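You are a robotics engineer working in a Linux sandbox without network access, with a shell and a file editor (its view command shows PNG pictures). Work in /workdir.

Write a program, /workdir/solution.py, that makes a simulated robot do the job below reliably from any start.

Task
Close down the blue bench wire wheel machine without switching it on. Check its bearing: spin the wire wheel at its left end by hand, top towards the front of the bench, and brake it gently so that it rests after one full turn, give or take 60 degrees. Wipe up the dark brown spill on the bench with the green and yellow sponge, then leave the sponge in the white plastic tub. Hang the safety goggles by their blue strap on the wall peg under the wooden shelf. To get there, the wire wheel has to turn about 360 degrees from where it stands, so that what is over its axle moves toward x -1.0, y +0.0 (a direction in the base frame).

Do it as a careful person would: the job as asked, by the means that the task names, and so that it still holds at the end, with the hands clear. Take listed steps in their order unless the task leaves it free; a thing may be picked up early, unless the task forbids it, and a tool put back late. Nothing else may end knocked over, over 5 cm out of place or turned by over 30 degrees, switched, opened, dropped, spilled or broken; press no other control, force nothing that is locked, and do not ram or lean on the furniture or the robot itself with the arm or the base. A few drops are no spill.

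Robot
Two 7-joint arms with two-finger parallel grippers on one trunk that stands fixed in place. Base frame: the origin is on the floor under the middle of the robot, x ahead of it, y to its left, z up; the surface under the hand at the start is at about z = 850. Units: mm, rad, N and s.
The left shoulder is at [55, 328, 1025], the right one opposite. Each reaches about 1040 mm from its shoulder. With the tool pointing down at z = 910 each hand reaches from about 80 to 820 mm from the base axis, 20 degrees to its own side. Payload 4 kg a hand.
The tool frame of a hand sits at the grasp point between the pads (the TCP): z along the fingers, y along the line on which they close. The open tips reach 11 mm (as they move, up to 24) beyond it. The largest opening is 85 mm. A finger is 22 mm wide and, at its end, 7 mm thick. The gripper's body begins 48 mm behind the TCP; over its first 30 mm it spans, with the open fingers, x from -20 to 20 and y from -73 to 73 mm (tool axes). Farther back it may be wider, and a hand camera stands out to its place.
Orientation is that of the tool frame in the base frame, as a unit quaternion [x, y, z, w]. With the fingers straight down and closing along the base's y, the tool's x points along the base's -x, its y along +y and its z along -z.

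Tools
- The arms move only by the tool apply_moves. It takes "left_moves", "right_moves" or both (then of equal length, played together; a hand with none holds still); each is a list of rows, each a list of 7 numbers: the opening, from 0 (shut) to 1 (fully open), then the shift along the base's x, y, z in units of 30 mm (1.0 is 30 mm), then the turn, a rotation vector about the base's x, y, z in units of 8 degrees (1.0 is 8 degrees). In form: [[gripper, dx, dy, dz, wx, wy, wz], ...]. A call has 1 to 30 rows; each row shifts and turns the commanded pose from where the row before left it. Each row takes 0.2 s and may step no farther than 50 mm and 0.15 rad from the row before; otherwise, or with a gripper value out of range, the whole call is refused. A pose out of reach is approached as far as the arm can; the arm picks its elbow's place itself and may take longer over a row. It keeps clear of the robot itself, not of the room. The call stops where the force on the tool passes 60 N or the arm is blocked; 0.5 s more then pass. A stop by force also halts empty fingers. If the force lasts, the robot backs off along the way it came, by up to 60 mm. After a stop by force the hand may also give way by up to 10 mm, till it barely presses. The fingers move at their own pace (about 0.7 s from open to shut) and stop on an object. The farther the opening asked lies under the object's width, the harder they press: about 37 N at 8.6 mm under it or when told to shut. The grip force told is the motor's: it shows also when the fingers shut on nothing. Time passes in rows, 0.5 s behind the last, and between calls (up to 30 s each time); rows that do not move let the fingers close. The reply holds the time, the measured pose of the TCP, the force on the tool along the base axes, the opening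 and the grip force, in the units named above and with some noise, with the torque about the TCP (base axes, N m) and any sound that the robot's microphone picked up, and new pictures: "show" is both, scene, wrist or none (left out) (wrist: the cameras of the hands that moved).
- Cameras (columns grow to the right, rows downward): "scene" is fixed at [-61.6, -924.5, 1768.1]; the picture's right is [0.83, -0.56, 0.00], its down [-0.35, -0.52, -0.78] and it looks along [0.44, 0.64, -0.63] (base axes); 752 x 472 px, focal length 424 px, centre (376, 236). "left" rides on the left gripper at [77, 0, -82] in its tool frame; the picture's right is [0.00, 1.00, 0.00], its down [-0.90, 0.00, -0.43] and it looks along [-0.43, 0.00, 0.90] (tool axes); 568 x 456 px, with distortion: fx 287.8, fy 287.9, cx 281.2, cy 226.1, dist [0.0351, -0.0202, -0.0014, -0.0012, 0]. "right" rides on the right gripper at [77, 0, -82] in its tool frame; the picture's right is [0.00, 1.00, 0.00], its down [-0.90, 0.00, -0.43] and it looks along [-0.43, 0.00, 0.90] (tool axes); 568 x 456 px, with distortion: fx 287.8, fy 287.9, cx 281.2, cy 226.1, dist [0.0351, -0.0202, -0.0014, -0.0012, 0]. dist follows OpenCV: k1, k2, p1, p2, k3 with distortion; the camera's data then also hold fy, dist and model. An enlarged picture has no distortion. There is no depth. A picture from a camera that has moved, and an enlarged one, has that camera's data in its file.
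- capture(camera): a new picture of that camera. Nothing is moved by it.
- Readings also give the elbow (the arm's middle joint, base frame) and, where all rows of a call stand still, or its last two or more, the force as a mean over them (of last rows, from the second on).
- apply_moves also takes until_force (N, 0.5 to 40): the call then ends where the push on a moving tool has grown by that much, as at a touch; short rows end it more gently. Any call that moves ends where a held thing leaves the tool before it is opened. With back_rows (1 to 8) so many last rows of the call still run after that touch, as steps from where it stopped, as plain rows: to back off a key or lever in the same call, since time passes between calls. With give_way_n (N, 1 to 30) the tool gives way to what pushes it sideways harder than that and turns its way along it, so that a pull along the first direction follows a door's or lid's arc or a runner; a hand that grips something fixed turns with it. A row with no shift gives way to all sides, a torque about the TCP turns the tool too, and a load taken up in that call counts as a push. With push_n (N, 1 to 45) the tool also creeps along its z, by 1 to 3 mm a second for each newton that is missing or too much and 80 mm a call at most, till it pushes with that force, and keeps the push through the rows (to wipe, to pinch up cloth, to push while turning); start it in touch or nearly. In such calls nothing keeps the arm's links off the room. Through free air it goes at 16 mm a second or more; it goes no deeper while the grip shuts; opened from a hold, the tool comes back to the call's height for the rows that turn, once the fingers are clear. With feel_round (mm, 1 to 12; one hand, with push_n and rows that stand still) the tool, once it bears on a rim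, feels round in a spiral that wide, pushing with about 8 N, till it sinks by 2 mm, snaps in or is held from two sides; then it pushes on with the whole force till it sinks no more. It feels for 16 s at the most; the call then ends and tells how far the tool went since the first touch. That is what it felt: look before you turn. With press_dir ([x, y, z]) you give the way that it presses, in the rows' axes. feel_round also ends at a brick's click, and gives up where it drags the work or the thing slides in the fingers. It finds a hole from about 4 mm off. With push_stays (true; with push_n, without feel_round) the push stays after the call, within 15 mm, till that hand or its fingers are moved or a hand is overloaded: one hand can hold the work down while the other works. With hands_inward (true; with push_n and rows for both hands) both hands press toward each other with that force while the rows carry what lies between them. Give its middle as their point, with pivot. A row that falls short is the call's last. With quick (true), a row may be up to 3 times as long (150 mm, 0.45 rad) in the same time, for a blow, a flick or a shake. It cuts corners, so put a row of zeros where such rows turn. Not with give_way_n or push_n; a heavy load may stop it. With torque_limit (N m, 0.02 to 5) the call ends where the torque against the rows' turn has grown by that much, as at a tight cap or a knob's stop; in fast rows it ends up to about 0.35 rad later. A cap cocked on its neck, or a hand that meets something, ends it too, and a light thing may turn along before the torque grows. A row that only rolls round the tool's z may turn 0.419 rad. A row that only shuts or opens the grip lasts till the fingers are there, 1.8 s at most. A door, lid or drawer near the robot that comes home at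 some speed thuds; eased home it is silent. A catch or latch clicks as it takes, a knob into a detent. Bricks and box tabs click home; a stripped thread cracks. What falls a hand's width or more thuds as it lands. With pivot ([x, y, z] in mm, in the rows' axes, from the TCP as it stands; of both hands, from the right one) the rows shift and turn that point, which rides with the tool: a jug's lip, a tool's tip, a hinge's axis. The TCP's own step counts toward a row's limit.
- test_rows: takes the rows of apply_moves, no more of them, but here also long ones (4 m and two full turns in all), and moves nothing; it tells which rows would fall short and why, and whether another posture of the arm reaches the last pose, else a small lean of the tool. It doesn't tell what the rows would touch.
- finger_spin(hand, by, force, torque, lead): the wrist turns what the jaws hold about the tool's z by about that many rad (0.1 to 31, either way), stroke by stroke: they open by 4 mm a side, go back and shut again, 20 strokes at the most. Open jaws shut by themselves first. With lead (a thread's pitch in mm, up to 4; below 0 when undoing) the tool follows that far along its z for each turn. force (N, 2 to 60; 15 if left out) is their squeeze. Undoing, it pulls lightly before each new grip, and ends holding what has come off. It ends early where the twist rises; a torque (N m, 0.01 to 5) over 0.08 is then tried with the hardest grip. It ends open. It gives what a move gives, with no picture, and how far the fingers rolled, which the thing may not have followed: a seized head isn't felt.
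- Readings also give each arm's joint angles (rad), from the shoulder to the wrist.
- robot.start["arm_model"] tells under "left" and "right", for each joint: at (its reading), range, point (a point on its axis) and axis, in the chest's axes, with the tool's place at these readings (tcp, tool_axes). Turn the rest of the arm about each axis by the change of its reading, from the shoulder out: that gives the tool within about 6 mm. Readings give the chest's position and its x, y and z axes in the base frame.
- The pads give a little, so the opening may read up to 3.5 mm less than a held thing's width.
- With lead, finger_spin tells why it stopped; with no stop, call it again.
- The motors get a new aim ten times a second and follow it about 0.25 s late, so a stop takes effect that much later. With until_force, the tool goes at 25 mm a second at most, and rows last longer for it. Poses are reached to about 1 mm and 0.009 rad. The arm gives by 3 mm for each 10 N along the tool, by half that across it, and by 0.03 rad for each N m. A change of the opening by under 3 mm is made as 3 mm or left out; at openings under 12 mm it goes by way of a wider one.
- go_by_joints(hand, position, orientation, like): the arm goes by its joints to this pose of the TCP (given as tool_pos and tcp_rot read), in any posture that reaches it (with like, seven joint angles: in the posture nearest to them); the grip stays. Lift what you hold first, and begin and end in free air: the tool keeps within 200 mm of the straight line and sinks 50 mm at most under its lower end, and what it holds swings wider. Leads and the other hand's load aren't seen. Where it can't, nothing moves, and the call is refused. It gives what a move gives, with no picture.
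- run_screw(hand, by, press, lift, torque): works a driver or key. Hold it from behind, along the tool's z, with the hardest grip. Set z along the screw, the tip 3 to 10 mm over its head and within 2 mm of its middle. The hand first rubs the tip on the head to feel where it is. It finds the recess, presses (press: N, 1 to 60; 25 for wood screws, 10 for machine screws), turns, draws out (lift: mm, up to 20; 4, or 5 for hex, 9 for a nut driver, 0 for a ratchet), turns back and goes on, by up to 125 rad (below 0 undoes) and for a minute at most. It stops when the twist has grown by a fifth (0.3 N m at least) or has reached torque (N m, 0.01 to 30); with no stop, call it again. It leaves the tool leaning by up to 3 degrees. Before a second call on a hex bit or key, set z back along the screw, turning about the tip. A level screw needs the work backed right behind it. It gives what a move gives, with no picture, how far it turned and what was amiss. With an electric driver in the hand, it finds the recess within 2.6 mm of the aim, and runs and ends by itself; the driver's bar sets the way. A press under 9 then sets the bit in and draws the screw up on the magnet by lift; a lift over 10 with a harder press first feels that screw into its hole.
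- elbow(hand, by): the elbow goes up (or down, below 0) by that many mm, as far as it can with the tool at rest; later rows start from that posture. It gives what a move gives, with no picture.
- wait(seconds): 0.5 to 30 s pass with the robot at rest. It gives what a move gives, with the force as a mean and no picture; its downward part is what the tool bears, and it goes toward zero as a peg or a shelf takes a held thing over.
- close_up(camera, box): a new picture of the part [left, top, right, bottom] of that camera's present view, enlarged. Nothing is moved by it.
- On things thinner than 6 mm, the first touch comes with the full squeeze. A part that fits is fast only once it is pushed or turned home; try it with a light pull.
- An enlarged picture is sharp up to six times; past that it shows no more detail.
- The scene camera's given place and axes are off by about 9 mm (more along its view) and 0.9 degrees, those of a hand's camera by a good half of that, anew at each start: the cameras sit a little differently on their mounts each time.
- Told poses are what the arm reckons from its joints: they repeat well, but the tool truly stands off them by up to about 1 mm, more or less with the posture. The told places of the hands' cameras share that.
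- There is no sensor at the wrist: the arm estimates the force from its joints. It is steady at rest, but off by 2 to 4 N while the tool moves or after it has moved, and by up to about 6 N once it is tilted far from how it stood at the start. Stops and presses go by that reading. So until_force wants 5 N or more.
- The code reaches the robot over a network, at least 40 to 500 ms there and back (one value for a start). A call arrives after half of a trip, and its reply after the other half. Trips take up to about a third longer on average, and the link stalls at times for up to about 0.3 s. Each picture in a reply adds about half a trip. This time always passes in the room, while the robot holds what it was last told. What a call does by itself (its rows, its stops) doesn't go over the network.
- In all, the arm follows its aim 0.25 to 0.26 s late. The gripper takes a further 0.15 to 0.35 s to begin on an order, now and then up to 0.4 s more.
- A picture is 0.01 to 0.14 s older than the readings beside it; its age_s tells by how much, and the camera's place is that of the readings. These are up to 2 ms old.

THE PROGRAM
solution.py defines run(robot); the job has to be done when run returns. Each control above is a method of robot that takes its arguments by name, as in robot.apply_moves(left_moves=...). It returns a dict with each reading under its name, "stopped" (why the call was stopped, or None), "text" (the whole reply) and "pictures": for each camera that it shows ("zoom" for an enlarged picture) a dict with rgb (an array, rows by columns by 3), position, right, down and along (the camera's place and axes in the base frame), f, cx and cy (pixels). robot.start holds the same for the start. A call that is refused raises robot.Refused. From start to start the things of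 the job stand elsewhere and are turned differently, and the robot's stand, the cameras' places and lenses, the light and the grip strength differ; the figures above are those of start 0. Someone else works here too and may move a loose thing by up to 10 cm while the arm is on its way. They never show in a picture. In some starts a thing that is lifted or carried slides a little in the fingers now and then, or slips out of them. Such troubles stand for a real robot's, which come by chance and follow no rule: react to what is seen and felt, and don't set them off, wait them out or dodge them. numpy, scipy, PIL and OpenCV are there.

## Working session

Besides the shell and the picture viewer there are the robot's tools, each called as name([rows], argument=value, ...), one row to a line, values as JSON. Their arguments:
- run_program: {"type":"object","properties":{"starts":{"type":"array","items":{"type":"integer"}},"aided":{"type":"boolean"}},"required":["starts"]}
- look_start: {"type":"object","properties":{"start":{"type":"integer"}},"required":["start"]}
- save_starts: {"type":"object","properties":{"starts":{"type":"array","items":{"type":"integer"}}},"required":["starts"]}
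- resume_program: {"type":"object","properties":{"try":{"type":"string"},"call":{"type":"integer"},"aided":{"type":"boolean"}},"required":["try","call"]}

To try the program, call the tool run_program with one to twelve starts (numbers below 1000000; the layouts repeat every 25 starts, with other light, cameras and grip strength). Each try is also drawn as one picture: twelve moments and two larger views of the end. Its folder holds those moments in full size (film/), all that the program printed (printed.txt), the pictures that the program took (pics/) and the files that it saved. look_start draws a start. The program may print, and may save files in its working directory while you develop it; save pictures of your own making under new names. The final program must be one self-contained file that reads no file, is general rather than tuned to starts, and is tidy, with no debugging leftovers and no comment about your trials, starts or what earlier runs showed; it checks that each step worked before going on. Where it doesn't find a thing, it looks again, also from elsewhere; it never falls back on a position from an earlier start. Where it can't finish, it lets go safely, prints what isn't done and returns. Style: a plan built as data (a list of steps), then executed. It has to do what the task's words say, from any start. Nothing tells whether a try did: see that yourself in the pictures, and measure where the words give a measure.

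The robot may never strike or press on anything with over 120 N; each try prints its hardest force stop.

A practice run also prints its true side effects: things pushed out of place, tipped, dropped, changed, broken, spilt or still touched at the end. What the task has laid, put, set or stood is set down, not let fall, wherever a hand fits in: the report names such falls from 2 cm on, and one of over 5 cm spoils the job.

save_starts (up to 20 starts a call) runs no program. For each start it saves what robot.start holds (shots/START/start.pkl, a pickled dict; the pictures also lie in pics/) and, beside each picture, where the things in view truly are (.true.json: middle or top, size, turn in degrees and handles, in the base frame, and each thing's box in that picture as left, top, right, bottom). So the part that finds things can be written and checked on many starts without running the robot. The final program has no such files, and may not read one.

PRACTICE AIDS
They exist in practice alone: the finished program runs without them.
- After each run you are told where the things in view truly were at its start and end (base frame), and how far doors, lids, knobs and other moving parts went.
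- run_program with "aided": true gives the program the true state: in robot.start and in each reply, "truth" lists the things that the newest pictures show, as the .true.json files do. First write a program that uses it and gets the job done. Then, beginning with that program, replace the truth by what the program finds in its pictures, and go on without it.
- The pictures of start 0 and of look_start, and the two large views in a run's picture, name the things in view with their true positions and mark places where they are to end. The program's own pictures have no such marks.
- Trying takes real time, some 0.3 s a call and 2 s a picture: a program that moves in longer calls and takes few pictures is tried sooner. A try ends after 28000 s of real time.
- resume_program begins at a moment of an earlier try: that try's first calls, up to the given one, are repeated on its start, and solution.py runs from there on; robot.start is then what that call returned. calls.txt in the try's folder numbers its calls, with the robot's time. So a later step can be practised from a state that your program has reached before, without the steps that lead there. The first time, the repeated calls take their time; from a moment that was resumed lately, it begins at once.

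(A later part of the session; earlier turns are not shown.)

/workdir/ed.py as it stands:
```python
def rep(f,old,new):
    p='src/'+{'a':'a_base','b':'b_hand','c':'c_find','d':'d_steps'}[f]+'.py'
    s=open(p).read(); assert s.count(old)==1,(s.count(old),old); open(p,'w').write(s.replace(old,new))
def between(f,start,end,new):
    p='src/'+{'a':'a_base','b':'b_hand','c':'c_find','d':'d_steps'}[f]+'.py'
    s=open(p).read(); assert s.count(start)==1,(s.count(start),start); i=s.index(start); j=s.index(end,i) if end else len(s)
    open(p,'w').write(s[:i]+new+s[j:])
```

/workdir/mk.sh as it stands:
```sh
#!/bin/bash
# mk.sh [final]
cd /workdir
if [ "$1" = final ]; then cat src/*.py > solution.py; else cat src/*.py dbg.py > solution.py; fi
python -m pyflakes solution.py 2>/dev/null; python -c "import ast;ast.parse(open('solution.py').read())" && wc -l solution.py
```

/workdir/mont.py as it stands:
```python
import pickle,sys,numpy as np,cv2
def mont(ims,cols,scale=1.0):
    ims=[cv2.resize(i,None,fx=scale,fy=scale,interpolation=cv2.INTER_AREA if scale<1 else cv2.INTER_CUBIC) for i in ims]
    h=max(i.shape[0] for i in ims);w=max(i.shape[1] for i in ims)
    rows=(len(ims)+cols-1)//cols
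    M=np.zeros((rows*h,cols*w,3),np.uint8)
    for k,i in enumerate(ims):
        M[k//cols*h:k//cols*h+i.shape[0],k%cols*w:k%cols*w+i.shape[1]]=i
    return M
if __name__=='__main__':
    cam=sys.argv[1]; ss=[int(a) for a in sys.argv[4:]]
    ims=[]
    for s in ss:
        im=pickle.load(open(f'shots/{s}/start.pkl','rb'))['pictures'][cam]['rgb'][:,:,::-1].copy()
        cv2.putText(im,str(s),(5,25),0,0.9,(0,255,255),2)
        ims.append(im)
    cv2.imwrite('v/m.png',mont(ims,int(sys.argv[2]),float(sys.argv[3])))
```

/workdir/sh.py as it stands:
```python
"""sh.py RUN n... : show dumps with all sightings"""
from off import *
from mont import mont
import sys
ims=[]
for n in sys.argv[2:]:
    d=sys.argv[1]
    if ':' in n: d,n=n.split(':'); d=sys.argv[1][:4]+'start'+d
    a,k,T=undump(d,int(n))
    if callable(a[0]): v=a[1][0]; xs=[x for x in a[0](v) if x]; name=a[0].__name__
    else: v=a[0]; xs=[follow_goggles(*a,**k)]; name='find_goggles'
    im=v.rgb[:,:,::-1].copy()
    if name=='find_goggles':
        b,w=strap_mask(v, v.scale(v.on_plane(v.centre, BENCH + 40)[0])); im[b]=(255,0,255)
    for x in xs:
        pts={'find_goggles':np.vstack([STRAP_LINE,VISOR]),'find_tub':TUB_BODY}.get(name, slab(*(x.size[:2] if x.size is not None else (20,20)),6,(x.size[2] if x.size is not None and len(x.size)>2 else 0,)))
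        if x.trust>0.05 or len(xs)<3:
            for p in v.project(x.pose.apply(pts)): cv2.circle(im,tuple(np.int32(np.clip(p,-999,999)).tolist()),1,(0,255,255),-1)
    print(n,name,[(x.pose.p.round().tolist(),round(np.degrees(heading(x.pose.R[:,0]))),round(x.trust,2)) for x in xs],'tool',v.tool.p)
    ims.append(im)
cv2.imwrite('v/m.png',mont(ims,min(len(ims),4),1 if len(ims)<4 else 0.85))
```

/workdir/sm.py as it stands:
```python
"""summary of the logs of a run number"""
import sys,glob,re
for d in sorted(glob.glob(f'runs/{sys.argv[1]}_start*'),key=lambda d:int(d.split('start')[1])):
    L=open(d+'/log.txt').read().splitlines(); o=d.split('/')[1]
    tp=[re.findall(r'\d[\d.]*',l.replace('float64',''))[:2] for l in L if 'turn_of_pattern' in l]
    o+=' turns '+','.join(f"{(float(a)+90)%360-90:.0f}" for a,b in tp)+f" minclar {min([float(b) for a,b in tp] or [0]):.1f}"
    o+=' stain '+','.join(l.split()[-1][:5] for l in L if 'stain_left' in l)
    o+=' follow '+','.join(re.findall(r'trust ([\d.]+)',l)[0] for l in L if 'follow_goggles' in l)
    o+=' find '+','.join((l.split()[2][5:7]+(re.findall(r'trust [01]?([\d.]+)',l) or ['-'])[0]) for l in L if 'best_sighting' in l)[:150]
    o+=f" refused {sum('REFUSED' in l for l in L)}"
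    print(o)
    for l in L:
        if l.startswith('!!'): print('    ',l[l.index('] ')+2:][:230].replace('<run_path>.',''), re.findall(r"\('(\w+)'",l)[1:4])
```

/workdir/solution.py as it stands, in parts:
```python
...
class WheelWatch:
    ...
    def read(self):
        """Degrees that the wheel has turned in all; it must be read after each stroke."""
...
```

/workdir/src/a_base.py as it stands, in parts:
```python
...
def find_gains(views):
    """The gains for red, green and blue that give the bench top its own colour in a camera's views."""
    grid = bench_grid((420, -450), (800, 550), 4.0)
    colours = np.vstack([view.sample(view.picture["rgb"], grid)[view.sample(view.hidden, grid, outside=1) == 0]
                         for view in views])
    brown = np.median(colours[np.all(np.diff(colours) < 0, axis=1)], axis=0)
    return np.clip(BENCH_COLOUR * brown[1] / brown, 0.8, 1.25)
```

```bash
cd /workdir && python - <<'E'
from ed import *
rep('a','brown[1] / brown, 0.8, 1.25)','brown[1] / brown, 0.75, 1.35)')
E
for d in runs/002_start1 runs/00[4-8]_start0; do echo "== $d"; head -c 1300 $d/printed.txt; done; grep -n quick e*.py | cut -c1-220
```

```text
== runs/002_start1
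== runs/004_start0
[{'name': 'wire wheel', 'centre': [700.0, -348.0, 980.0], 'moves': 'turns', 'axis': [0.0, -1.0, 0.0], 'pivot': [700.0, -350.0, 980.0], 'now': 0.0, 'shut_open': [0.0, 360.0]}, {'name': 'sponge', 'centre': [279.0, -116.0, 866.0], 'corners': [[332.0, -125.0, 853.0], [308.0, -70.0, 853.0], [226.0, -107.0, 867.0], [250.0, -162.0, 853.0]], 'top_z': 882.0}, {'name': 'plastic tub', 'centre': [355.0, 245.0, 873.0], 'size': [165.0, 108.0, 46.0], 'yaw': -82.0, 'tilt': 0, 'foot_top_z': [850.0, 896.0]}, {'name': 'safety goggles', 'centre': [334.0, -629.0, 887.0], 'size': [164.0, 159.0, 76.0], 'yaw': 11.0, 'tilt': 1, 'foot_top_z': [849.0, 926.0]}, {'name': 'wall peg', 'top': [860.0, -300.0, 1304.0], 'size': [20.0, 90.0], 'yaw': -90.0}, {'name': 'steel bar', 'centre': [490.0, -220.0, 856.0], 'size': [200.0, 25.0, 12.0], 'yaw': -90.0, 'tilt': 0, 'foot_top_z': [850.0, 862.0]}, {'name': 'sanding block', 'centre': [530.0, 471.0, 865.0], 'size': [110.0, 62.0, 30.0], 'yaw': -10.0, 'tilt': 0, 'foot_top_z': [850.0, 880.0]}, {'name': 'steel bar', 'centre': [540.0, -220.0, 856.0], 'size': [200.0, 25.0, 12.0], 'yaw': -87.0, 'tilt': 0, 'foot_top_z': [850.0, 862.0]}, {'name': 'hammer', 'centre': [530.0, 251.0, 866.0], 'size': [310.0, 106.0, 31.0], 'yaw': -86.0, 'tilt': 0, 'foot_top_z': [850.0, 881.0], 'hand== runs/005_start0
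ik right [-0.02, 0.11, 0.0, 1.08, -0.0, 1.95, 0.02] 0.3
goj right [ 400. -335. 1250.] err [ 0.3 -0.6  0.1] t 9.4 q [0.0, 0.115, 0.021, 1.075, 0.0, 1.951, 0.023] None
time_s: 9.4
left_tool_pos: [373.9, 335.4, 1129.3]
left_tcp_rot: [0.0, 1.0, 0.0, 0.001]
left_contact_force: [0.8, 1.4, -0.9]
left_torque: [0.02, -0.07, -0.09]
left_gripper_width: 85.2
left_grip_force: 0.0
left_joint angles: [-1.878, -0.304, -1.407, 1.567, -0.3, 1.621, -2.679]
left_elbow: [90.2, 201.0, 1424.1]
right_tool_pos: [400.3, -335.6, 1250.1]
right_tcp_rot: [1.0, 0.001, 0.0, 0.001]
right_contact_force: [0.9, -1.4, -0.8]
right_torque: [0.18, 0.32, 0.01]
right_gripper_width: 85.2
right_grip_force: 0.1
right_joint angles: [0.0, 0.115, 0.021, 1.075, 0.0, 1.951, 0.023]
right_elbow: [108.0, -335.1, 1442.9]
chest position: [0.0, 0.2, 1024.9]
chest axes: [[1.0, 0.0, 0.0], [0.0, 1.0, 0.0], [0.0, 0.0, 1.0]]
ik left [-0.01, 0.11, 0.0, 1.08, -0.0, 1.95, 0.02] 0.3
goj left [ 400.  335. 1250.] err [-0.1  0.3  0.1] t 18.1 q [-0.07, 0.117, -0.059, 1.073, 0.003, 1.953, 0.009] None
ik left [-0.16, 1.81, -1.77, 1.36, 0.56, 0.2, 1.26] 0.9
goj left [ 659.9 -174.2 1010.5] err [-0.1  0.1 -0.2] t 27.8 q [0.065, 1.169, -0.585, 1.37, 1.34, -0.925, -0.422] None
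ik left [0.88, 0.84, 0.05, 1.93, -0.07, -1.24, -0.01] 0.9
goj left [ 560.4 -20== runs/006_start0
ik right [-0.02, 0.11, 0.0, 1.08, -0.0, 1.95, 0.02] 0.3
goj right [ 400. -335. 1250.] err [ 0.3 -0.2  0. ] t 9.4 q [0.044, 0.115, 0.073, 1.073, -0.005, 1.955, 0.026] None
ik left [-0.01, 0.11, 0.0, 1.08, -0.0, 1.95, 0.02] 0.3
goj left [ 400.  335. 1250.] err [-0.3  0.2 -0.1] t 18.0 q [-0.061, 0.117, -0.056, 1.073, 0.012, 1.953, 0.01] None
ik left [0.46, 1.07, 0.18, 1.39, 0.94, -1.38, -0.64] 0.4
goj left [ 659.9 -174.2 1010.5] err [0.2 0.4 0.1] t 28.4 q [0.438, 1.073, 0.136, 1.386, 0.97, -1.36, -0.632] None
ik right [-0.07, 0.03, -0.01, 1.95, -0.12, 0.38, 0.16] 0.5
goj right [ 579.8 -348.  1100.2] err [0.5 0.2 0.5] t 34.0 q [0.002, 0.031, 0.063, 1.951, -0.108, 0.377, 0.141] None
move right [ 618.7 -348.  1061.3] err [-0.9  0.3 -1. ] ang 0.3 F [4.5, -1.8, -1.1] w 0.0 t 35.8 q [-0.089, 0.168, -0.035, 1.941, -0.152, 0.253, 0.194]
STOPPED stopped in row 14 (right hand): the force on the tool changed by as much as was asked; the commanded pose now lies on the row's line, as far along as the tool got
move right [ 639.9 -348.  1040.1] err [-5.5  0.2  6.6] ang 0.3 F [1.9, -2.9, 0.4] w 0.0 t 41.1 q [-0.087, 0.22, -0.038, 1.922, -0.155, 0.216, 0.195]
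time_s: 41.1
left_tool_pos: [660.0, -173.9, 1010.9]
left_tcp_rot: [0.527, -0.42, 0.577, 0.46]
left_contact_force: [-0.2, 0.2, -0.7]
left_torqu== runs/007_start0
move right [ 623.  -348.  1065.5] err [1.  0.1 0. ] ang 0.4 F [2.0, -1.7, -0.9] w 0.0 t 38.5 q [-0.044, 0.185, 0.009, 1.855, -0.094, 0.372, 0.122]
move right [ 637.7 -348.  1061.2] err [-0.5 -0.4  0.3] ang 0.3 F [2.4, -0.6, -0.2] w 0.0 t 39.3 q [-0.058, 0.22, -0.002, 1.826, -0.11, 0.37, 0.147]
STOPPED stopped in row 8 (right hand): the force on the tool changed by as much as was asked; the commanded pose now lies on the row's line, as far along as the tool got
move right [ 649.1 -348.  1048.5] err [-5.3 -0.2  6.5] ang 0.4 F [2.6, -2.2, 0.5] w 0.0 t 41.5 q [-0.056, 0.241, -0.003, 1.819, -0.11, 0.354, 0.147]
r 93.34100198817244 93.34100198817244 F 1.8131532687931604 a0 -0.6
FLICK 1.5 [20, 20, 20, 10] 42.8 44.4 34.3 [-70.7   0.9   1.2]
[34.3, 34.3, 34.3, 34.3]
move right [ 575.4 -349.1 1025.4] err [ 0.6  0.8 -0.2] ang 0.4 F [3.3, -1.5, 1.6] w 0.0 t 46.2 q [-0.099, 0.136, -0.044, 2.068, -0.152, 0.211, 0.19]
move right [ 623.  -348.  1065.5] err [-0.1 -0.2 -0.1] ang 0.3 F [1.6, -0.6, 1.0] w 0.0 t 47.2 q [-0.059, 0.183, -0.005, 1.861, -0.101, 0.368, 0.141]
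move right [ 637.7 -348.  1061.2] err [ 0.   0.6 -0.1] ang 0.4 F [3.0, -3.7, 0.0] w 0.0 t 48.3 q [-0.035, 0.22, 0.012, 1.827, -0.08, 0.363, 0.108]
STOPPED stopped in row 7 (right hand): the force on the tool changed by as much as was== runs/008_start0
   sponge {'name': 'sponge', 'centre': [279.0, -116.0, 866.0], 'corners': [[332.0, -125.0, 853.0], [308.0, -70.0, 853.0], [226.0, -107.0, 867.0], [250.0, -162.0, 853.0]], 'top_z': 882.0}
ik right [0.77, 0.01, -0.0, 1.85, -0.0, 1.28, -0.35] 0.2
goj right [ 279. -116. 1046.] err [ 0.3  0.1 -0.3] t 21.1 q [0.469, 0.023, -0.309, 1.841, 0.01, 1.279, -0.361] None
   sponge {'name': 'sponge', 'centre': [279.0, -116.0, 866.0], 'corners': [[332.0, -125.0, 853.0], [308.0, -70.0, 853.0], [226.0, -107.0, 867.0], [250.0, -162.0, 853.0]], 'top_z': 882.0}
move right [ 279. -116.  976.] err [-0.2 -0.5  0.2] ang 0.5 F [0.2, 1.1, 2.0] w 85.2 t 22.6 q [0.471, 0.094, -0.314, 2.009, 0.024, 1.042, -0.368]
   sponge {'name': 'sponge', 'centre': [279.0, -116.0, 866.0], 'corners': [[332.0, -125.0, 853.0], [308.0, -70.0, 853.0], [226.0, -107.0, 867.0], [250.0, -162.0, 853.0]], 'top_z': 882.0}
move right [ 279. -116.  926.] err [-0.4  0.3  0.3] ang 0.4 F [0.0, 1.4, -0.3] w 85.2 t 24.1 q [0.497, 0.175, -0.314, 2.112, 0.072, 0.862, -0.436]
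   sponge {'name': 'sponge', 'centre': [279.0, -116.0, 866.0], 'corners': [[332.0, -125.0, 853.0], [308.0, -70.0, 853.0], [226.0, -107.0, 867.0], [250.0, -162.0, 853.0]], 'top_z': 882.0}
move right [ 279. -116.  881.] err [-0.4  0.7 -0.4] ang 0.3 F [1.1, -0.5, 0.9] w 85.2 e4.py:19:        out=b.play(h,[[0,*(t*s/30).tolist(),0,0,0] for s in steps],quick=True)head: cannot open 'runs/002_start1/printed.txt' for reading: No such file or directory
```

```bash
cd /workdir && grep -A1 FLICK runs/007_start0/printed.txt | grep -v '^--' | cut -c1-160; cat e4.py | cut -c1-200
```

```text
FLICK 1.5 [20, 20, 20, 10] 42.8 44.4 34.3 [-70.7   0.9   1.2]
[34.3, 34.3, 34.3, 34.3]
FLICK 1.5 [35, 35] 51.7 53.1 73.1 [-71.1   0.1   1.4]
[73.1, 73.1, 73.1, 73.1]
FLICK 1.5 [70] 60.4 61.6 119.8 [-70.9   1.    1. ]
[119.8, 119.8, 119.8, 119.8]
FLICK 3 [70] 68.7 69.8 190.6 [-70.7   0.3   2.7]
[190.9, 190.9, 190.9, 190.9]
FLICK 3 [35, 35] 76.8 78.2 236.5 [-72.    0.2   2.9]
[236.5, 236.5, 236.5, 236.5]
FLICK 3 [10, 25, 35] 85.7 87.2 278.3 [-70.7   0.2   2.8]
[278.3, 278.3, 278.3, 278.3]
FLICK 0.5 [35, 35] 94.4 95.8 313.6 [-70.2   0.3   0.7]
[313.6, 313.6, 313.6, 313.6]
def ang(out):
    t=thing(out,'wire wheel'); return t and t['now']
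def run(robot):
    b=Bot(robot); b.grip['right']=0
    W=np.array([700.,-348,980])
    h='right'
    a=np.radians(48)
    R=frame([np.cos(a),0,-np.sin(a)],[0,0,1])
    n=-R[:,2]; t=-R[:,0]
    for pre,steps in [(1.5,[20,20,20,10]),(1.5,[35,35]),(1.5,[70]),(3,[70]),(3,[35,35]),(3,[10,25,35]),(0.5,[35,35])]:
        b.move(h,W+n*115+t*b.__dict__.get('off',0),R)
        b.move(h,W+n*102-t*8,R)
        out=b.move(h,W+n*85-t*8,R,step=2,until_force=5)
        p,_=b.pose(h); r=(p-W)@n
        out=b.play(h,[[0,*(-n*pre/30).tolist(),0,0,0]]+[[0]*7]*2)
        p2,_=b.pose(h)
        print('r',r,(p2-W)@n,'F',np.array(out['right_contact_force'])@n,'a0',ang(robot.capture(camera='left')))
        t0=out['time_s']
        out=b.play(h,[[0,*(t*s/30).tolist(),0,0,0] for s in steps],quick=True)
        print('FLICK',pre,steps,t0,out['time_s'],ang(out),(b.pose(h)[0]-p2)@R)
        L=[]
        for i in range(30):
            out=robot.capture(camera='left'); L.append(ang(out))
            if i>2 and L[-1]==L[-2]: break
        print(L)
        b.move(h,b.pose(h)[0]+n*25,R)
```

```bash
cd /workdir && ./mk.sh && python - <<'E'
import re
s=open('/workdir/solution.py').read()
print([ (i+1,len(l)) for i,l in enumerate(s.split('# ======== DEBUG')[0].splitlines()) if len(l)>110])
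E
```

```text
1515 solution.py
[(286, 111), (721, 112), (1096, 113), (1102, 112)]
```

run_program(starts=[700,701,702,703,704,705,707,708,709,711,712,720])

```text
start 700: the program ran to its end; ended at 371 s after 171 calls; force stops 0; side effects: none; picture: runs/029_start700/film.png
truly, at the start (base frame, mm): wire wheel middle [700.0, -348.0, 980.0], turned to 0.0 degrees (shut 0.0, open 360.0); sponge middle [279.0, -116.0, 866.0]; plastic tub middle [355.0, 245.0, 873.0], turned -82.0 degrees; safety goggles middle [334.0, -629.0, 887.0], turned 11.0 degrees; wall peg top [860.0, -300.0, 1304.0], turned -90.0 degrees; steel bar middle [490.0, -220.0, 856.0], turned -90.0 degrees; sanding block middle [530.0, 471.0, 865.0], turned -10.0 degrees; steel bar middle [540.0, -220.0, 856.0], turned -87.0 degrees; hammer middle [530.0, 251.0, 866.0], turned -86.0 degrees; wire wheel switch middle [617.0, -438.0, 885.0], turned to -0.0 degrees (shut 0.0, open 35.0); cross screwdriver middle [630.0, 311.0, 865.0], turned -82.0 degrees; flat screwdriver middle [690.0, 311.0, 865.0], turned -93.0 degrees; tape measure middle [530.0, -29.0, 883.0], turned -70.0 degrees; washer middle [672.0, -181.0, 865.0], turned 128.0 degrees; nut middle [665.0, -151.0, 868.0], turned -121.0 degrees; nut middle [700.0, -195.0, 868.0], turned 139.0 degrees
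truly, at the end (base frame, mm): wire wheel middle [700.0, -348.0, 980.0], turned to 360.6 degrees (shut 0.0, open 360.0); sponge middle [351.0, 254.0, 870.0]; plastic tub middle [354.0, 242.0, 873.0], turned -82.0 degrees; safety goggles middle [825.0, -304.0, 1225.0], turned -70.0 degrees; wall peg top [860.0, -300.0, 1304.0], turned -90.0 degrees; sanding block middle [530.0, 471.0, 865.0], turned -10.0 degrees
truly, parts that move: wire wheel turns from 0 (shut) to 360 (open) degrees: 0 at the start, -1.2 to 360.6 on the way, 360.6 at the end; wire wheel switch turns from 0 (shut) to 35 (open) degrees: -0 at the start, -0 to -0 on the way, -0 at the end
All is done.

start 701: the program ran to its end; ended at 315 s after 170 calls; force stops 0; side effects: none; picture: runs/029_start701/film.png
truly, at the start (base frame, mm): wire wheel middle [700.0, -98.0, 980.0], turned to 0.0 degrees (shut 0.0, open 360.0); sponge middle [277.0, 80.0, 866.0]; plastic tub middle [360.0, 334.0, 873.0], turned -92.0 degrees; safety goggles middle [528.0, -339.0, 887.0], turned 58.0 degrees; tape measure middle [495.0, 250.0, 883.0], turned -70.0 degrees; hammer middle [495.0, 530.0, 866.0], turned -86.0 degrees; pliers middle [607.0, 348.0, 858.0], turned -85.0 degrees; wire wheel switch middle [617.0, -188.0, 885.0], turned to -0.0 degrees (shut 0.0, open 35.0); wing nut middle [649.0, 152.0, 874.0], turned -157.0 degrees; nut middle [630.0, 128.0, 868.0], turned -121.0 degrees; steel bar middle [490.0, 30.0, 856.0], turned -90.0 degrees; cross screwdriver middle [595.0, 590.0, 865.0], turned -82.0 degrees; washer middle [637.0, 98.0, 865.0], turned 128.0 degrees; steel bar middle [540.0, 30.0, 856.0], turned -87.0 degrees; nut middle [681.0, 152.0, 868.0], turned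 -84.0 degrees; bolt middle [663.0, 122.0, 873.0], turned 90.0 degrees
truly, at the end (base frame, mm): wire wheel middle [700.0, -98.0, 980.0], turned to 349.1 degrees (shut 0.0, open 360.0); sponge middle [356.0, 325.0, 870.0]; plastic tub middle [358.0, 335.0, 873.0], turned -93.0 degrees; safety goggles middle [832.0, -53.0, 1226.0], turned -78.0 degrees; hammer middle [495.0, 530.0, 866.0], turned -86.0 degrees
truly, parts that move: wire wheel turns from 0 (shut) to 360 (open) degrees: 0 at the start, -1.4 to 349.6 on the way, 349.1 at the end; wire wheel switch turns from 0 (shut) to 35 (open) degrees: -0 at the start, -0 to -0 on the way, -0 at the end
All is done.

start 702: the program ran to its end; ended at 307 s after 166 calls; force stops 0; side effects: none; picture: runs/029_start702/film.png
truly, at the start (base frame, mm): wire wheel middle [800.0, -48.0, 980.0], turned to 0.0 degrees (shut 0.0, open 360.0); sponge middle [367.0, 151.0, 866.0]; plastic tub middle [404.0, 359.0, 873.0], turned 157.0 degrees; safety goggles middle [562.0, -274.0, 887.0], turned 56.0 degrees; tape measure middle [630.0, 263.0, 883.0], turned -70.0 degrees; hammer middle [630.0, 543.0, 866.0], turned -86.0 degrees; steel bar middle [590.0, 80.0, 856.0], turned -90.0 degrees
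truly, at the end (base frame, mm): wire wheel middle [800.0, -48.0, 980.0], turned to 356.1 degrees (shut 0.0, open 360.0); sponge middle [413.0, 355.0, 870.0]; plastic tub middle [403.0, 359.0, 873.0], turned 157.0 degrees; safety goggles middle [924.0, 0.0, 1226.0], turned -84.0 degrees
truly, parts that move: wire wheel turns from 0 (shut) to 360 (open) degrees: 0 at the start, -1.3 to 356.1 on the way, 356.1 at the end; wire wheel switch turns from 0 (shut) to 35 (open) degrees: -0 at the start, -0 to -0 on the way, -0 at the end
All is done.

start 703: the program ran to its end; ended at 338 s after 187 calls; force stops 0; side effects: none; picture: runs/029_start703/film.png
truly, at the start (base frame, mm): wire wheel middle [700.0, -148.0, 980.0], turned to 0.0 degrees (shut 0.0, open 360.0); sponge middle [388.0, -2.0, 866.0]; plastic tub middle [266.0, 411.0, 873.0], turned -99.0 degrees; safety goggles middle [587.0, -465.0, 887.0], turned -154.0 degrees; wall peg top [860.0, -100.0, 1304.0], turned -90.0 degrees; tape measure middle [530.0, 254.0, 883.0], turned -70.0 degrees; hammer middle [530.0, 534.0, 866.0], turned -86.0 degrees; wire wheel switch middle [617.0, -238.0, 885.0], turned to -0.0 degrees (shut 0.0, open 35.0); pliers middle [642.0, 352.0, 858.0], turned -85.0 degrees; steel bar middle [490.0, -20.0, 856.0], turned -90.0 degrees; nut middle [665.0, 132.0, 868.0], turned -121.0 degrees; wing nut middle [684.0, 156.0, 874.0], turned -157.0 degrees; steel bar middle [540.0, -20.0, 856.0], turned -87.0 degrees
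truly, at the end (base frame, mm): wire wheel middle [700.0, -148.0, 980.0], turned to 360.2 degrees (shut 0.0, open 360.0); sponge middle [268.0, 423.0, 870.0]; plastic tub middle [266.0, 410.0, 873.0], turned -99.0 degrees; safety goggles middle [827.0, -102.0, 1226.0], turned -81.0 degrees; wall peg top [860.0, -100.0, 1304.0], turned -90.0 degrees; hammer middle [530.0, 534.0, 866.0], turned -86.0 degrees
truly, parts that move: wire wheel turns from 0 (shut) to 360 (open) degrees: 0 at the start, -0.8 to 360.2 on the way, 360.2 at the end; wire wheel switch turns from 0 (shut) to 35 (open) degrees: -0 at the start, -0 to -0 on the way, -0 at the end
All is done.

start 704: the program ran to its end; ended at 359 s after 162 calls; force stops 0; side effects: none; picture: runs/029_start704/film.png
truly, at the start (base frame, mm): wire wheel middle [800.0, -48.0, 980.0], turned to 0.0 degrees (shut 0.0, open 360.0); sponge middle [441.0, 105.0, 866.0]; plastic tub middle [411.0, 311.0, 873.0], turned 165.0 degrees; safety goggles middle [510.0, -318.0, 887.0], turned -119.0 degrees; tape measure middle [585.0, 300.0, 883.0], turned -70.0 degrees; hammer middle [585.0, 580.0, 866.0], turned -86.0 degrees; pliers middle [697.0, 398.0, 858.0], turned -85.0 degrees; steel bar middle [590.0, 80.0, 856.0], turned -90.0 degrees
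truly, at the end (base frame, mm): wire wheel middle [800.0, -48.0, 980.0], turned to 360.7 degrees (shut 0.0, open 360.0); sponge middle [421.0, 308.0, 870.0]; plastic tub middle [411.0, 311.0, 873.0], turned 165.0 degrees; safety goggles middle [928.0, -1.0, 1225.0], turned -70.0 degrees
truly, parts that move: wire wheel turns from 0 (shut) to 360 (open) degrees: 0 at the start, -1.3 to 360.7 on the way, 360.7 at the end; wire wheel switch turns from 0 (shut) to 35 (open) degrees: -0 at the start, -0 to -0 on the way, -0 at the end
All is done.

start 705: the program ran to its end; ended at 318 s after 164 calls; force stops 0; side effects: none; picture: runs/029_start705/film.png
truly, at the start (base frame, mm): wire wheel middle [700.0, -348.0, 980.0], turned to 0.0 degrees (shut 0.0, open 360.0); sponge middle [265.0, -112.0, 866.0]; plastic tub middle [254.0, 285.0, 873.0], turned 86.0 degrees; safety goggles middle [288.0, -489.0, 887.0], turned -166.0 degrees; steel bar middle [490.0, -220.0, 856.0], turned -90.0 degrees; hammer middle [493.0, 280.0, 866.0], turned -86.0 degrees; sanding block middle [493.0, 500.0, 865.0], turned -10.0 degrees; steel bar middle [540.0, -220.0, 856.0], turned -87.0 degrees; cross screwdriver middle [593.0, 340.0, 865.0], turned -82.0 degrees; wire wheel switch middle [617.0, -438.0, 885.0], turned to -0.0 degrees (shut 0.0, open 35.0); flat screwdriver middle [653.0, 340.0, 865.0], turned -93.0 degrees; pliers middle [605.0, 98.0, 858.0], turned -85.0 degrees; nut middle [628.0, -122.0, 868.0], turned -121.0 degrees; nut middle [663.0, -166.0, 868.0], turned 139.0 degrees; wire brush middle [723.0, 350.0, 870.0], turned -88.0 degrees; tape measure middle [493.0, 0.0, 883.0], turned -70.0 degrees
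truly, at the end (base frame, mm): wire wheel middle [700.0, -348.0, 980.0], turned to 346.0 degrees (shut 0.0, open 360.0); sponge middle [254.0, 296.0, 870.0]; plastic tub middle [254.0, 285.0, 873.0], turned 86.0 degrees; safety goggles middle [818.0, -303.0, 1225.0], turned -74.0 degrees; sanding block middle [493.0, 500.0, 865.0], turned -10.0 degrees
truly, parts that move: wire wheel turns from 0 (shut) to 360 (open) degrees: 0 at the start, -1.1 to 347.3 on the way, 346 at the end; wire wheel switch turns from 0 (shut) to 35 (open) degrees: -0 at the start, -0 to -0 on the way, -0 at the end
All is done.

start 707: the program ran to its end; ended at 360 s after 178 calls; force stops 0; side effects: none; picture: runs/029_start707/film.png
truly, at the start (base frame, mm): wire wheel middle [750.0, -198.0, 980.0], turned to 0.0 degrees (shut 0.0, open 360.0); sponge middle [308.0, -14.0, 866.0]; plastic tub middle [328.0, 360.0, 873.0], turned -126.0 degrees; safety goggles middle [497.0, -407.0, 887.0], turned -60.0 degrees; hammer middle [580.0, 487.0, 866.0], turned -86.0 degrees; tape measure middle [580.0, 207.0, 883.0], turned -70.0 degrees; wire wheel switch middle [667.0, -288.0, 885.0], turned to -0.0 degrees (shut 0.0, open 35.0); pliers middle [692.0, 305.0, 858.0], turned -85.0 degrees; steel bar middle [540.0, -70.0, 856.0], turned -90.0 degrees; steel bar middle [590.0, -70.0, 856.0], turned -87.0 degrees
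truly, at the end (base frame, mm): wire wheel middle [750.0, -198.0, 980.0], turned to 361.6 degrees (shut 0.0, open 360.0); sponge middle [334.0, 369.0, 870.0]; plastic tub middle [328.0, 360.0, 873.0], turned -126.0 degrees; safety goggles middle [874.0, -151.0, 1226.0], turned -80.0 degrees
truly, parts that move: wire wheel turns from 0 (shut) to 360 (open) degrees: 0 at the start, -1.4 to 361.6 on the way, 361.6 at the end; wire wheel switch turns from 0 (shut) to 35 (open) degrees: -0 at the start, -0 to -0 on the way, -0 at the end
All is done.

start 708: the program ran to its end; ended at 338 s after 182 calls; force stops 0; side effects: none; picture: runs/029_start708/film.png
truly, at the start (base frame, mm): wire wheel middle [650.0, -148.0, 980.0], turned to 0.0 degrees (shut 0.0, open 360.0); sponge middle [200.0, 66.0, 866.0]; plastic tub middle [245.0, 378.0, 873.0], turned 141.0 degrees; safety goggles middle [328.0, -412.0, 887.0], turned -106.0 degrees; tape measure middle [480.0, 246.0, 883.0], turned -70.0 degrees; hammer middle [480.0, 526.0, 866.0], turned -86.0 degrees; wire wheel switch middle [567.0, -238.0, 885.0], turned to -0.0 degrees (shut 0.0, open 35.0); pliers middle [592.0, 344.0, 858.0], turned -85.0 degrees; wing nut middle [634.0, 148.0, 874.0], turned -157.0 degrees; nut middle [615.0, 124.0, 868.0], turned -121.0 degrees; steel bar middle [440.0, -20.0, 856.0], turned -90.0 degrees; cross screwdriver middle [580.0, 586.0, 865.0], turned -82.0 degrees; steel bar middle [490.0, -20.0, 856.0], turned -87.0 degrees; nut middle [666.0, 148.0, 868.0], turned -84.0 degrees; washer middle [622.0, 94.0, 865.0], turned 128.0 degrees; bolt middle [648.0, 118.0, 873.0], turned 90.0 degrees
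truly, at the end (base frame, mm): wire wheel middle [650.0, -148.0, 980.0], turned to 347.3 degrees (shut 0.0, open 360.0); sponge middle [230.0, 388.0, 870.0]; plastic tub middle [245.0, 379.0, 873.0], turned 141.0 degrees; safety goggles middle [778.0, -102.0, 1226.0], turned -78.0 degrees; hammer middle [480.0, 526.0, 866.0], turned -86.0 degrees
truly, parts that move: wire wheel turns from 0 (shut) to 360 (open) degrees: 0 at the start, -0.7 to 347.5 on the way, 347.3 at the end; wire wheel switch turns from 0 (shut) to 35 (open) degrees: -0 at the start, -0 to -0 on the way, -0 at the end
All is done.

start 709: the program ran to its end; ended at 375 s after 177 calls; force stops 0; side effects: none; picture: runs/029_start709/film.png
truly, at the start (base frame, mm): wire wheel middle [750.0, -98.0, 980.0], turned to 0.0 degrees (shut 0.0, open 360.0); sponge middle [379.0, 112.0, 866.0]; plastic tub middle [363.0, 288.0, 873.0], turned -152.0 degrees; safety goggles middle [460.0, -305.0, 887.0], turned -97.0 degrees; hammer middle [580.0, 493.0, 866.0], turned -86.0 degrees; tape measure middle [580.0, 213.0, 883.0], turned -70.0 degrees; wire wheel switch middle [667.0, -188.0, 885.0], turned to -0.0 degrees (shut 0.0, open 35.0); pliers middle [692.0, 311.0, 858.0], turned -85.0 degrees; steel bar middle [540.0, 30.0, 856.0], turned -90.0 degrees
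truly, at the end (base frame, mm): wire wheel middle [750.0, -98.0, 980.0], turned to 361.0 degrees (shut 0.0, open 360.0); sponge middle [369.0, 295.0, 870.0]; plastic tub middle [362.0, 289.0, 873.0], turned -152.0 degrees; safety goggles middle [872.0, -50.0, 1225.0], turned -85.0 degrees
truly, parts that move: wire wheel turns from 0 (shut) to 360 (open) degrees: 0 at the start, -1.2 to 361 on the way, 361 at the end; wire wheel switch turns from 0 (shut) to 35 (open) degrees: -0 at the start, -0 to -0 on the way, -0 at the end
All is done.

start 711: the program ran to its end; ended at 389 s after 185 calls; force stops 0; side effects: none; picture: runs/029_start711/film.png
truly, at the start (base frame, mm): wire wheel middle [650.0, -398.0, 980.0], turned to 0.0 degrees (shut 0.0, open 360.0); sponge middle [209.0, -195.0, 866.0]; plastic tub middle [219.0, -27.0, 873.0], turned 8.0 degrees; safety goggles middle [289.0, -599.0, 887.0], turned 35.0 degrees; steel bar middle [440.0, -270.0, 856.0], turned -90.0 degrees; sanding block middle [480.0, 417.0, 865.0], turned -10.0 degrees; steel bar middle [490.0, -270.0, 856.0], turned -87.0 degrees; cross screwdriver middle [580.0, 257.0, 865.0], turned -82.0 degrees; wire wheel switch middle [567.0, -488.0, 885.0], turned to -0.0 degrees (shut 0.0, open 35.0); tape measure middle [480.0, -83.0, 883.0], turned -70.0 degrees; hammer middle [480.0, 197.0, 866.0], turned -86.0 degrees; washer middle [622.0, -235.0, 865.0], turned 128.0 degrees; nut middle [615.0, -205.0, 868.0], turned -121.0 degrees; flat screwdriver middle [640.0, 257.0, 865.0], turned -93.0 degrees; nut middle [650.0, -249.0, 868.0], turned 139.0 degrees; bolt middle [648.0, -211.0, 873.0], turned 90.0 degrees
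truly, at the end (base frame, mm): wire wheel middle [650.0, -398.0, 980.0], turned to 360.3 degrees (shut 0.0, open 360.0); sponge middle [231.0, -23.0, 870.0]; plastic tub middle [218.0, -27.0, 873.0], turned 8.0 degrees; safety goggles middle [774.0, -352.0, 1225.0], turned -71.0 degrees; sanding block middle [480.0, 417.0, 865.0], turned -10.0 degrees; wire wheel switch middle [567.0, -488.0, 885.0], turned to -0.0 degrees (shut 0.0, open 35.0); steel bar middle [440.0, -270.0, 856.0], turned -90.0 degrees
truly, parts that move: wire wheel turns from 0 (shut) to 360 (open) degrees: 0 at the start, -0.4 to 361.1 on the way, 360.3 at the end; wire wheel switch turns from 0 (shut) to 35 (open) degrees: -0 at the start, -0 to -0 on the way, -0 at the end
All is done.

start 712: the program ran to its end; ended at 300 s after 152 calls; force stops 0; side effects: none; picture: runs/029_start712/film.png
truly, at the start (base frame, mm): wire wheel middle [850.0, -98.0, 980.0], turned to 0.0 degrees (shut 0.0, open 360.0); sponge middle [518.0, 160.0, 866.0]; plastic tub middle [435.0, 367.0, 873.0], turned -52.0 degrees; safety goggles middle [480.0, -388.0, 887.0], turned 173.0 degrees; tape measure middle [628.0, 250.0, 883.0], turned -70.0 degrees; hammer middle [628.0, 530.0, 866.0], turned -86.0 degrees
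truly, at the end (base frame, mm): wire wheel middle [850.0, -98.0, 980.0], turned to 360.1 degrees (shut 0.0, open 360.0); sponge middle [443.0, 355.0, 870.0]; plastic tub middle [434.0, 367.0, 873.0], turned -52.0 degrees; safety goggles middle [973.0, -51.0, 1226.0], turned -83.0 degrees
truly, parts that move: wire wheel turns from 0 (shut) to 360 (open) degrees: 0 at the start, -1.6 to 360.1 on the way, 360.1 at the end; wire wheel switch turns from 0 (shut) to 35 (open) degrees: -0 at the start, -0 to -0 on the way, -0 at the end
All is done.

start 720: the program ran to its end; ended at 358 s after 189 calls; force stops 0; side effects: none; picture: runs/029_start720/film.png
truly, at the start (base frame, mm): wire wheel middle [800.0, -248.0, 980.0], turned to 0.0 degrees (shut 0.0, open 360.0); sponge middle [421.0, -19.0, 866.0]; plastic tub middle [370.0, 381.0, 873.0], turned 54.0 degrees; safety goggles middle [517.0, -468.0, 887.0], turned 176.0 degrees; hammer middle [630.0, 423.0, 866.0], turned -86.0 degrees; tape measure middle [630.0, 144.0, 883.0], turned -70.0 degrees; steel bar middle [590.0, -120.0, 856.0], turned -90.0 degrees; wire wheel switch middle [717.0, -338.0, 885.0], turned to -0.0 degrees (shut 0.0, open 35.0); steel bar middle [640.0, -120.0, 856.0], turned -87.0 degrees
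truly, at the end (base frame, mm): wire wheel middle [800.0, -248.0, 980.0], turned to 360.5 degrees (shut 0.0, open 360.0); sponge middle [378.0, 390.0, 870.0]; plastic tub middle [370.0, 381.0, 873.0], turned 54.0 degrees; safety goggles middle [924.0, -201.0, 1226.0], turned -85.0 degrees
truly, parts that move: wire wheel turns from 0 (shut) to 360 (open) degrees: 0 at the start, -1.2 to 360.8 on the way, 360.5 at the end; wire wheel switch turns from 0 (shut) to 35 (open) degrees: -0 at the start, -0 to -0 on the way, -0 at the end
All is done.
```

```bash
cd /workdir && python sm.py 029
```

```text
029_start700 turns 53,42,50,54,54,54,33,20,0 minclar 4.1 stain 0.0 follow 0.60,0.60,0.60,1.00 find ma.00,sp.97,sp.93,tu.94,go.00,sp.94,tu.49,sp.92,tu.93,go.73 refused 1
029_start701 turns 46,46,46,42,47,45,46,31,0 minclar 6.2 stain 0.0 follow 0.55,0.57,0.57,1.00 find ma.94,sp.97,sp.93,tu.94,go.94,sp.94,tu.49,sp.93,tu.94,go.68 refused 1
029_start702 turns 56,57,59,50,54,48,33,0 minclar 4.5 stain 0.0 follow 0.63,0.62,0.62,0.99 find ma.00,sp.97,sp.95,tu.92,go.99,sp.93,tu.51,sp.93,tu.90,go.96,go.84 refused 1
029_start703 turns 41,37,41,36,40,39,32,40,32,22,0 minclar 5.2 stain 0.0 follow 0.57,0.60,0.61,0.99 find ma.91,sp.99,sp.94,tu.87,go.72,sp.94,tu.46,sp.89,tu.91,go.77 refused 2
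029_start704 turns 54,53,52,60,53,58,31,0 minclar 3.9 stain 0.0 follow 0.55,0.53,0.52,0.99 find ma.94,sp.99,sp.94,tu.91,go.00,sp.94,tu.50,sp.94,tu.90,go.96 refused 1
029_start705 turns 54,56,49,57,68,31,32,0 minclar 4.7 stain 0.0 follow 0.59,0.59,0.59,1.00 find ma.00,sp.00,sp.96,tu.91,go.00,sp.94,tu.49,sp.92,tu.44,go.67 refused 1
029_start707 turns 40,36,46,44,44,44,42,32,32,0 minclar 5.9 stain 0.0 follow 0.63,0.62,0.62,1.00 find ma.00,sp.97,sp.96,tu.94,go.00,sp.95,tu.50,sp.93,tu.94,go.76 refused 1
029_start708 turns 42,43,41,42,38,40,33,35,33,0 minclar 5.2 stain 0.0 follow 0.58,0.59,0.60,1.00 find ma.97,sp.99,sp.96,tu.91,go.00,sp.93,tu.52,tu.45,sp.90,tu.78,go.98 refused 1
029_start709 turns 46,43,46,44,46,39,46,32,19,0 minclar 7.3 stain 0.0 follow 0.55,0.56,0.55,0.98 find ma.87,sp.97,sp.94,tu.93,go.00,sp.93,tu.50,sp.93,tu.92,go.59 refused 1
029_start711 turns 38,36,39,37,36,40,36,42,32,22,0 minclar 5.8 stain 0.0 follow 0.66,0.63,0.63,1.00 find ma.00,sp.97,sp.93,tu.70,go.00,sp.93,tu.49,sp.95,tu.93,go.83 refused 1
029_start712 turns 70,68,60,60,72,29,0 minclar 6.0 stain 0.0 follow 0.68,0.68,0.69,0.99 find ma.00,sp.99,sp.94,tu.92,go.00,sp.94,tu.49,sp.94,tu.94,go.80 refused 0
029_start720 turns 56,47,59,57,54,54,33,0 minclar 5.4 stain 0.0 follow 0.62,0.62,0.62,0.95 find ma.00,sp.98,sp.93,tu.94,go.92,sp.94,sp.94,tu.49,sp.93,tu.94,go.82,go.99,go.73 refused 1
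```

```bash
cd /workdir && grep -h -B1 "find_tub" runs/029_start705/log.txt runs/029_start708/log.txt runs/026_start613/log.txt | cut -c1-120 | grep -v '^--'; python sh.py 029_start705 4 708:2 708:3 708:5; cp v/m.png v/m1.png; python sh.py 026_start613 4 2 613:3 613:1; python -c "
import cv2,numpy as np
cv2.imwrite('v/m.png',np.vstack([cv2.imread('v/m1.png'),cv2.imread('v/m.png')]))"
```

```text
# best_sighting find_sponge [ 267.3 -112.8  850. ] yaw 10 trust 0.96 (90, 60, 32)
# best_sighting find_tub [256.1 285.4 850. ] yaw 86 trust 0.91 None
# dump 2
# best_sighting find_tub [254.9 285.8 850. ] yaw 86 trust 0.49 None
# dump 4
# best_sighting find_tub [254.2 285.9 850. ] yaw 86 trust 0.44 None
# best_sighting find_sponge [200.3  65.8 850. ] yaw 134 trust 0.96 (90, 60, 32)
# best_sighting find_tub [245.3 380.  850. ] yaw 140 trust 0.91 None
# dump 2
# best_sighting find_tub [244.1 377.8 850. ] yaw 141 trust 0.52 None
# dump 3
# best_sighting find_tub [243.3 380.7 850. ] yaw 141 trust 0.45 None
# dump 5
# best_sighting find_tub [244.3 379.4 850. ] yaw 141 trust 0.78 None
# best_sighting find_sponge [218.4 -17.3 850. ] yaw 71 trust 0.93 (90, 60, 32)
# best_sighting find_tub [231.7 430.2 850. ] yaw 35 trust 0.90 None
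# dump 2
# best_sighting find_tub [230.4 429.2 850. ] yaw 35 trust 0.52 None
# dump 4
# best_sighting find_tub None
4 find_tub [([254.0, 286.0, 850.0], 86, 0.43), ([254.0, 286.0, 850.0], 86, 0.44)] tool [ 237.5  235.8 1049.8]
2 find_tub [([244.0, 377.0, 850.0], 141, 0.5), ([244.0, 378.0, 850.0], 141, 0.52)] tool [254.7 371.9 964.8]
3 find_tub [([78.0, 400.0, 850.0], 58, 0.0), ([243.0, 381.0, 850.0], 142, 0.42), ([244.0, 382.0, 850.0], 143, 0.43), ([243.0, 381.0, 850.0], 141, 0.45)] tool [233.2 385.8 965.1]
5 find_tub [([244.0, 379.0, 850.0], 141, 0.78), ([244.0, 380.0, 850.0], 141, 0.74), ([244.0, 380.0, 850.0], 141, 0.77)] tool [ 233.9  389.1 1050.4]
4 find_tub [([234.0, 430.0, 850.0], 36, 0.0)] tool [ 241.4  436.4 1051.1]
2 find_tub [([247.0, 482.0, 850.0], 113, 0.0), ([230.0, 429.0, 850.0], 35, 0.52)] tool [241.4 437.7 964.7]
3 find_sponge [([234.0, 432.0, 850.0], 35, 0.93)] tool [ 241.4  436.4 1051.1]
1 find_sponge [([216.0, -18.0, 850.0], 71, 0.96)] tool [218.5 -16.8 971.7]
```

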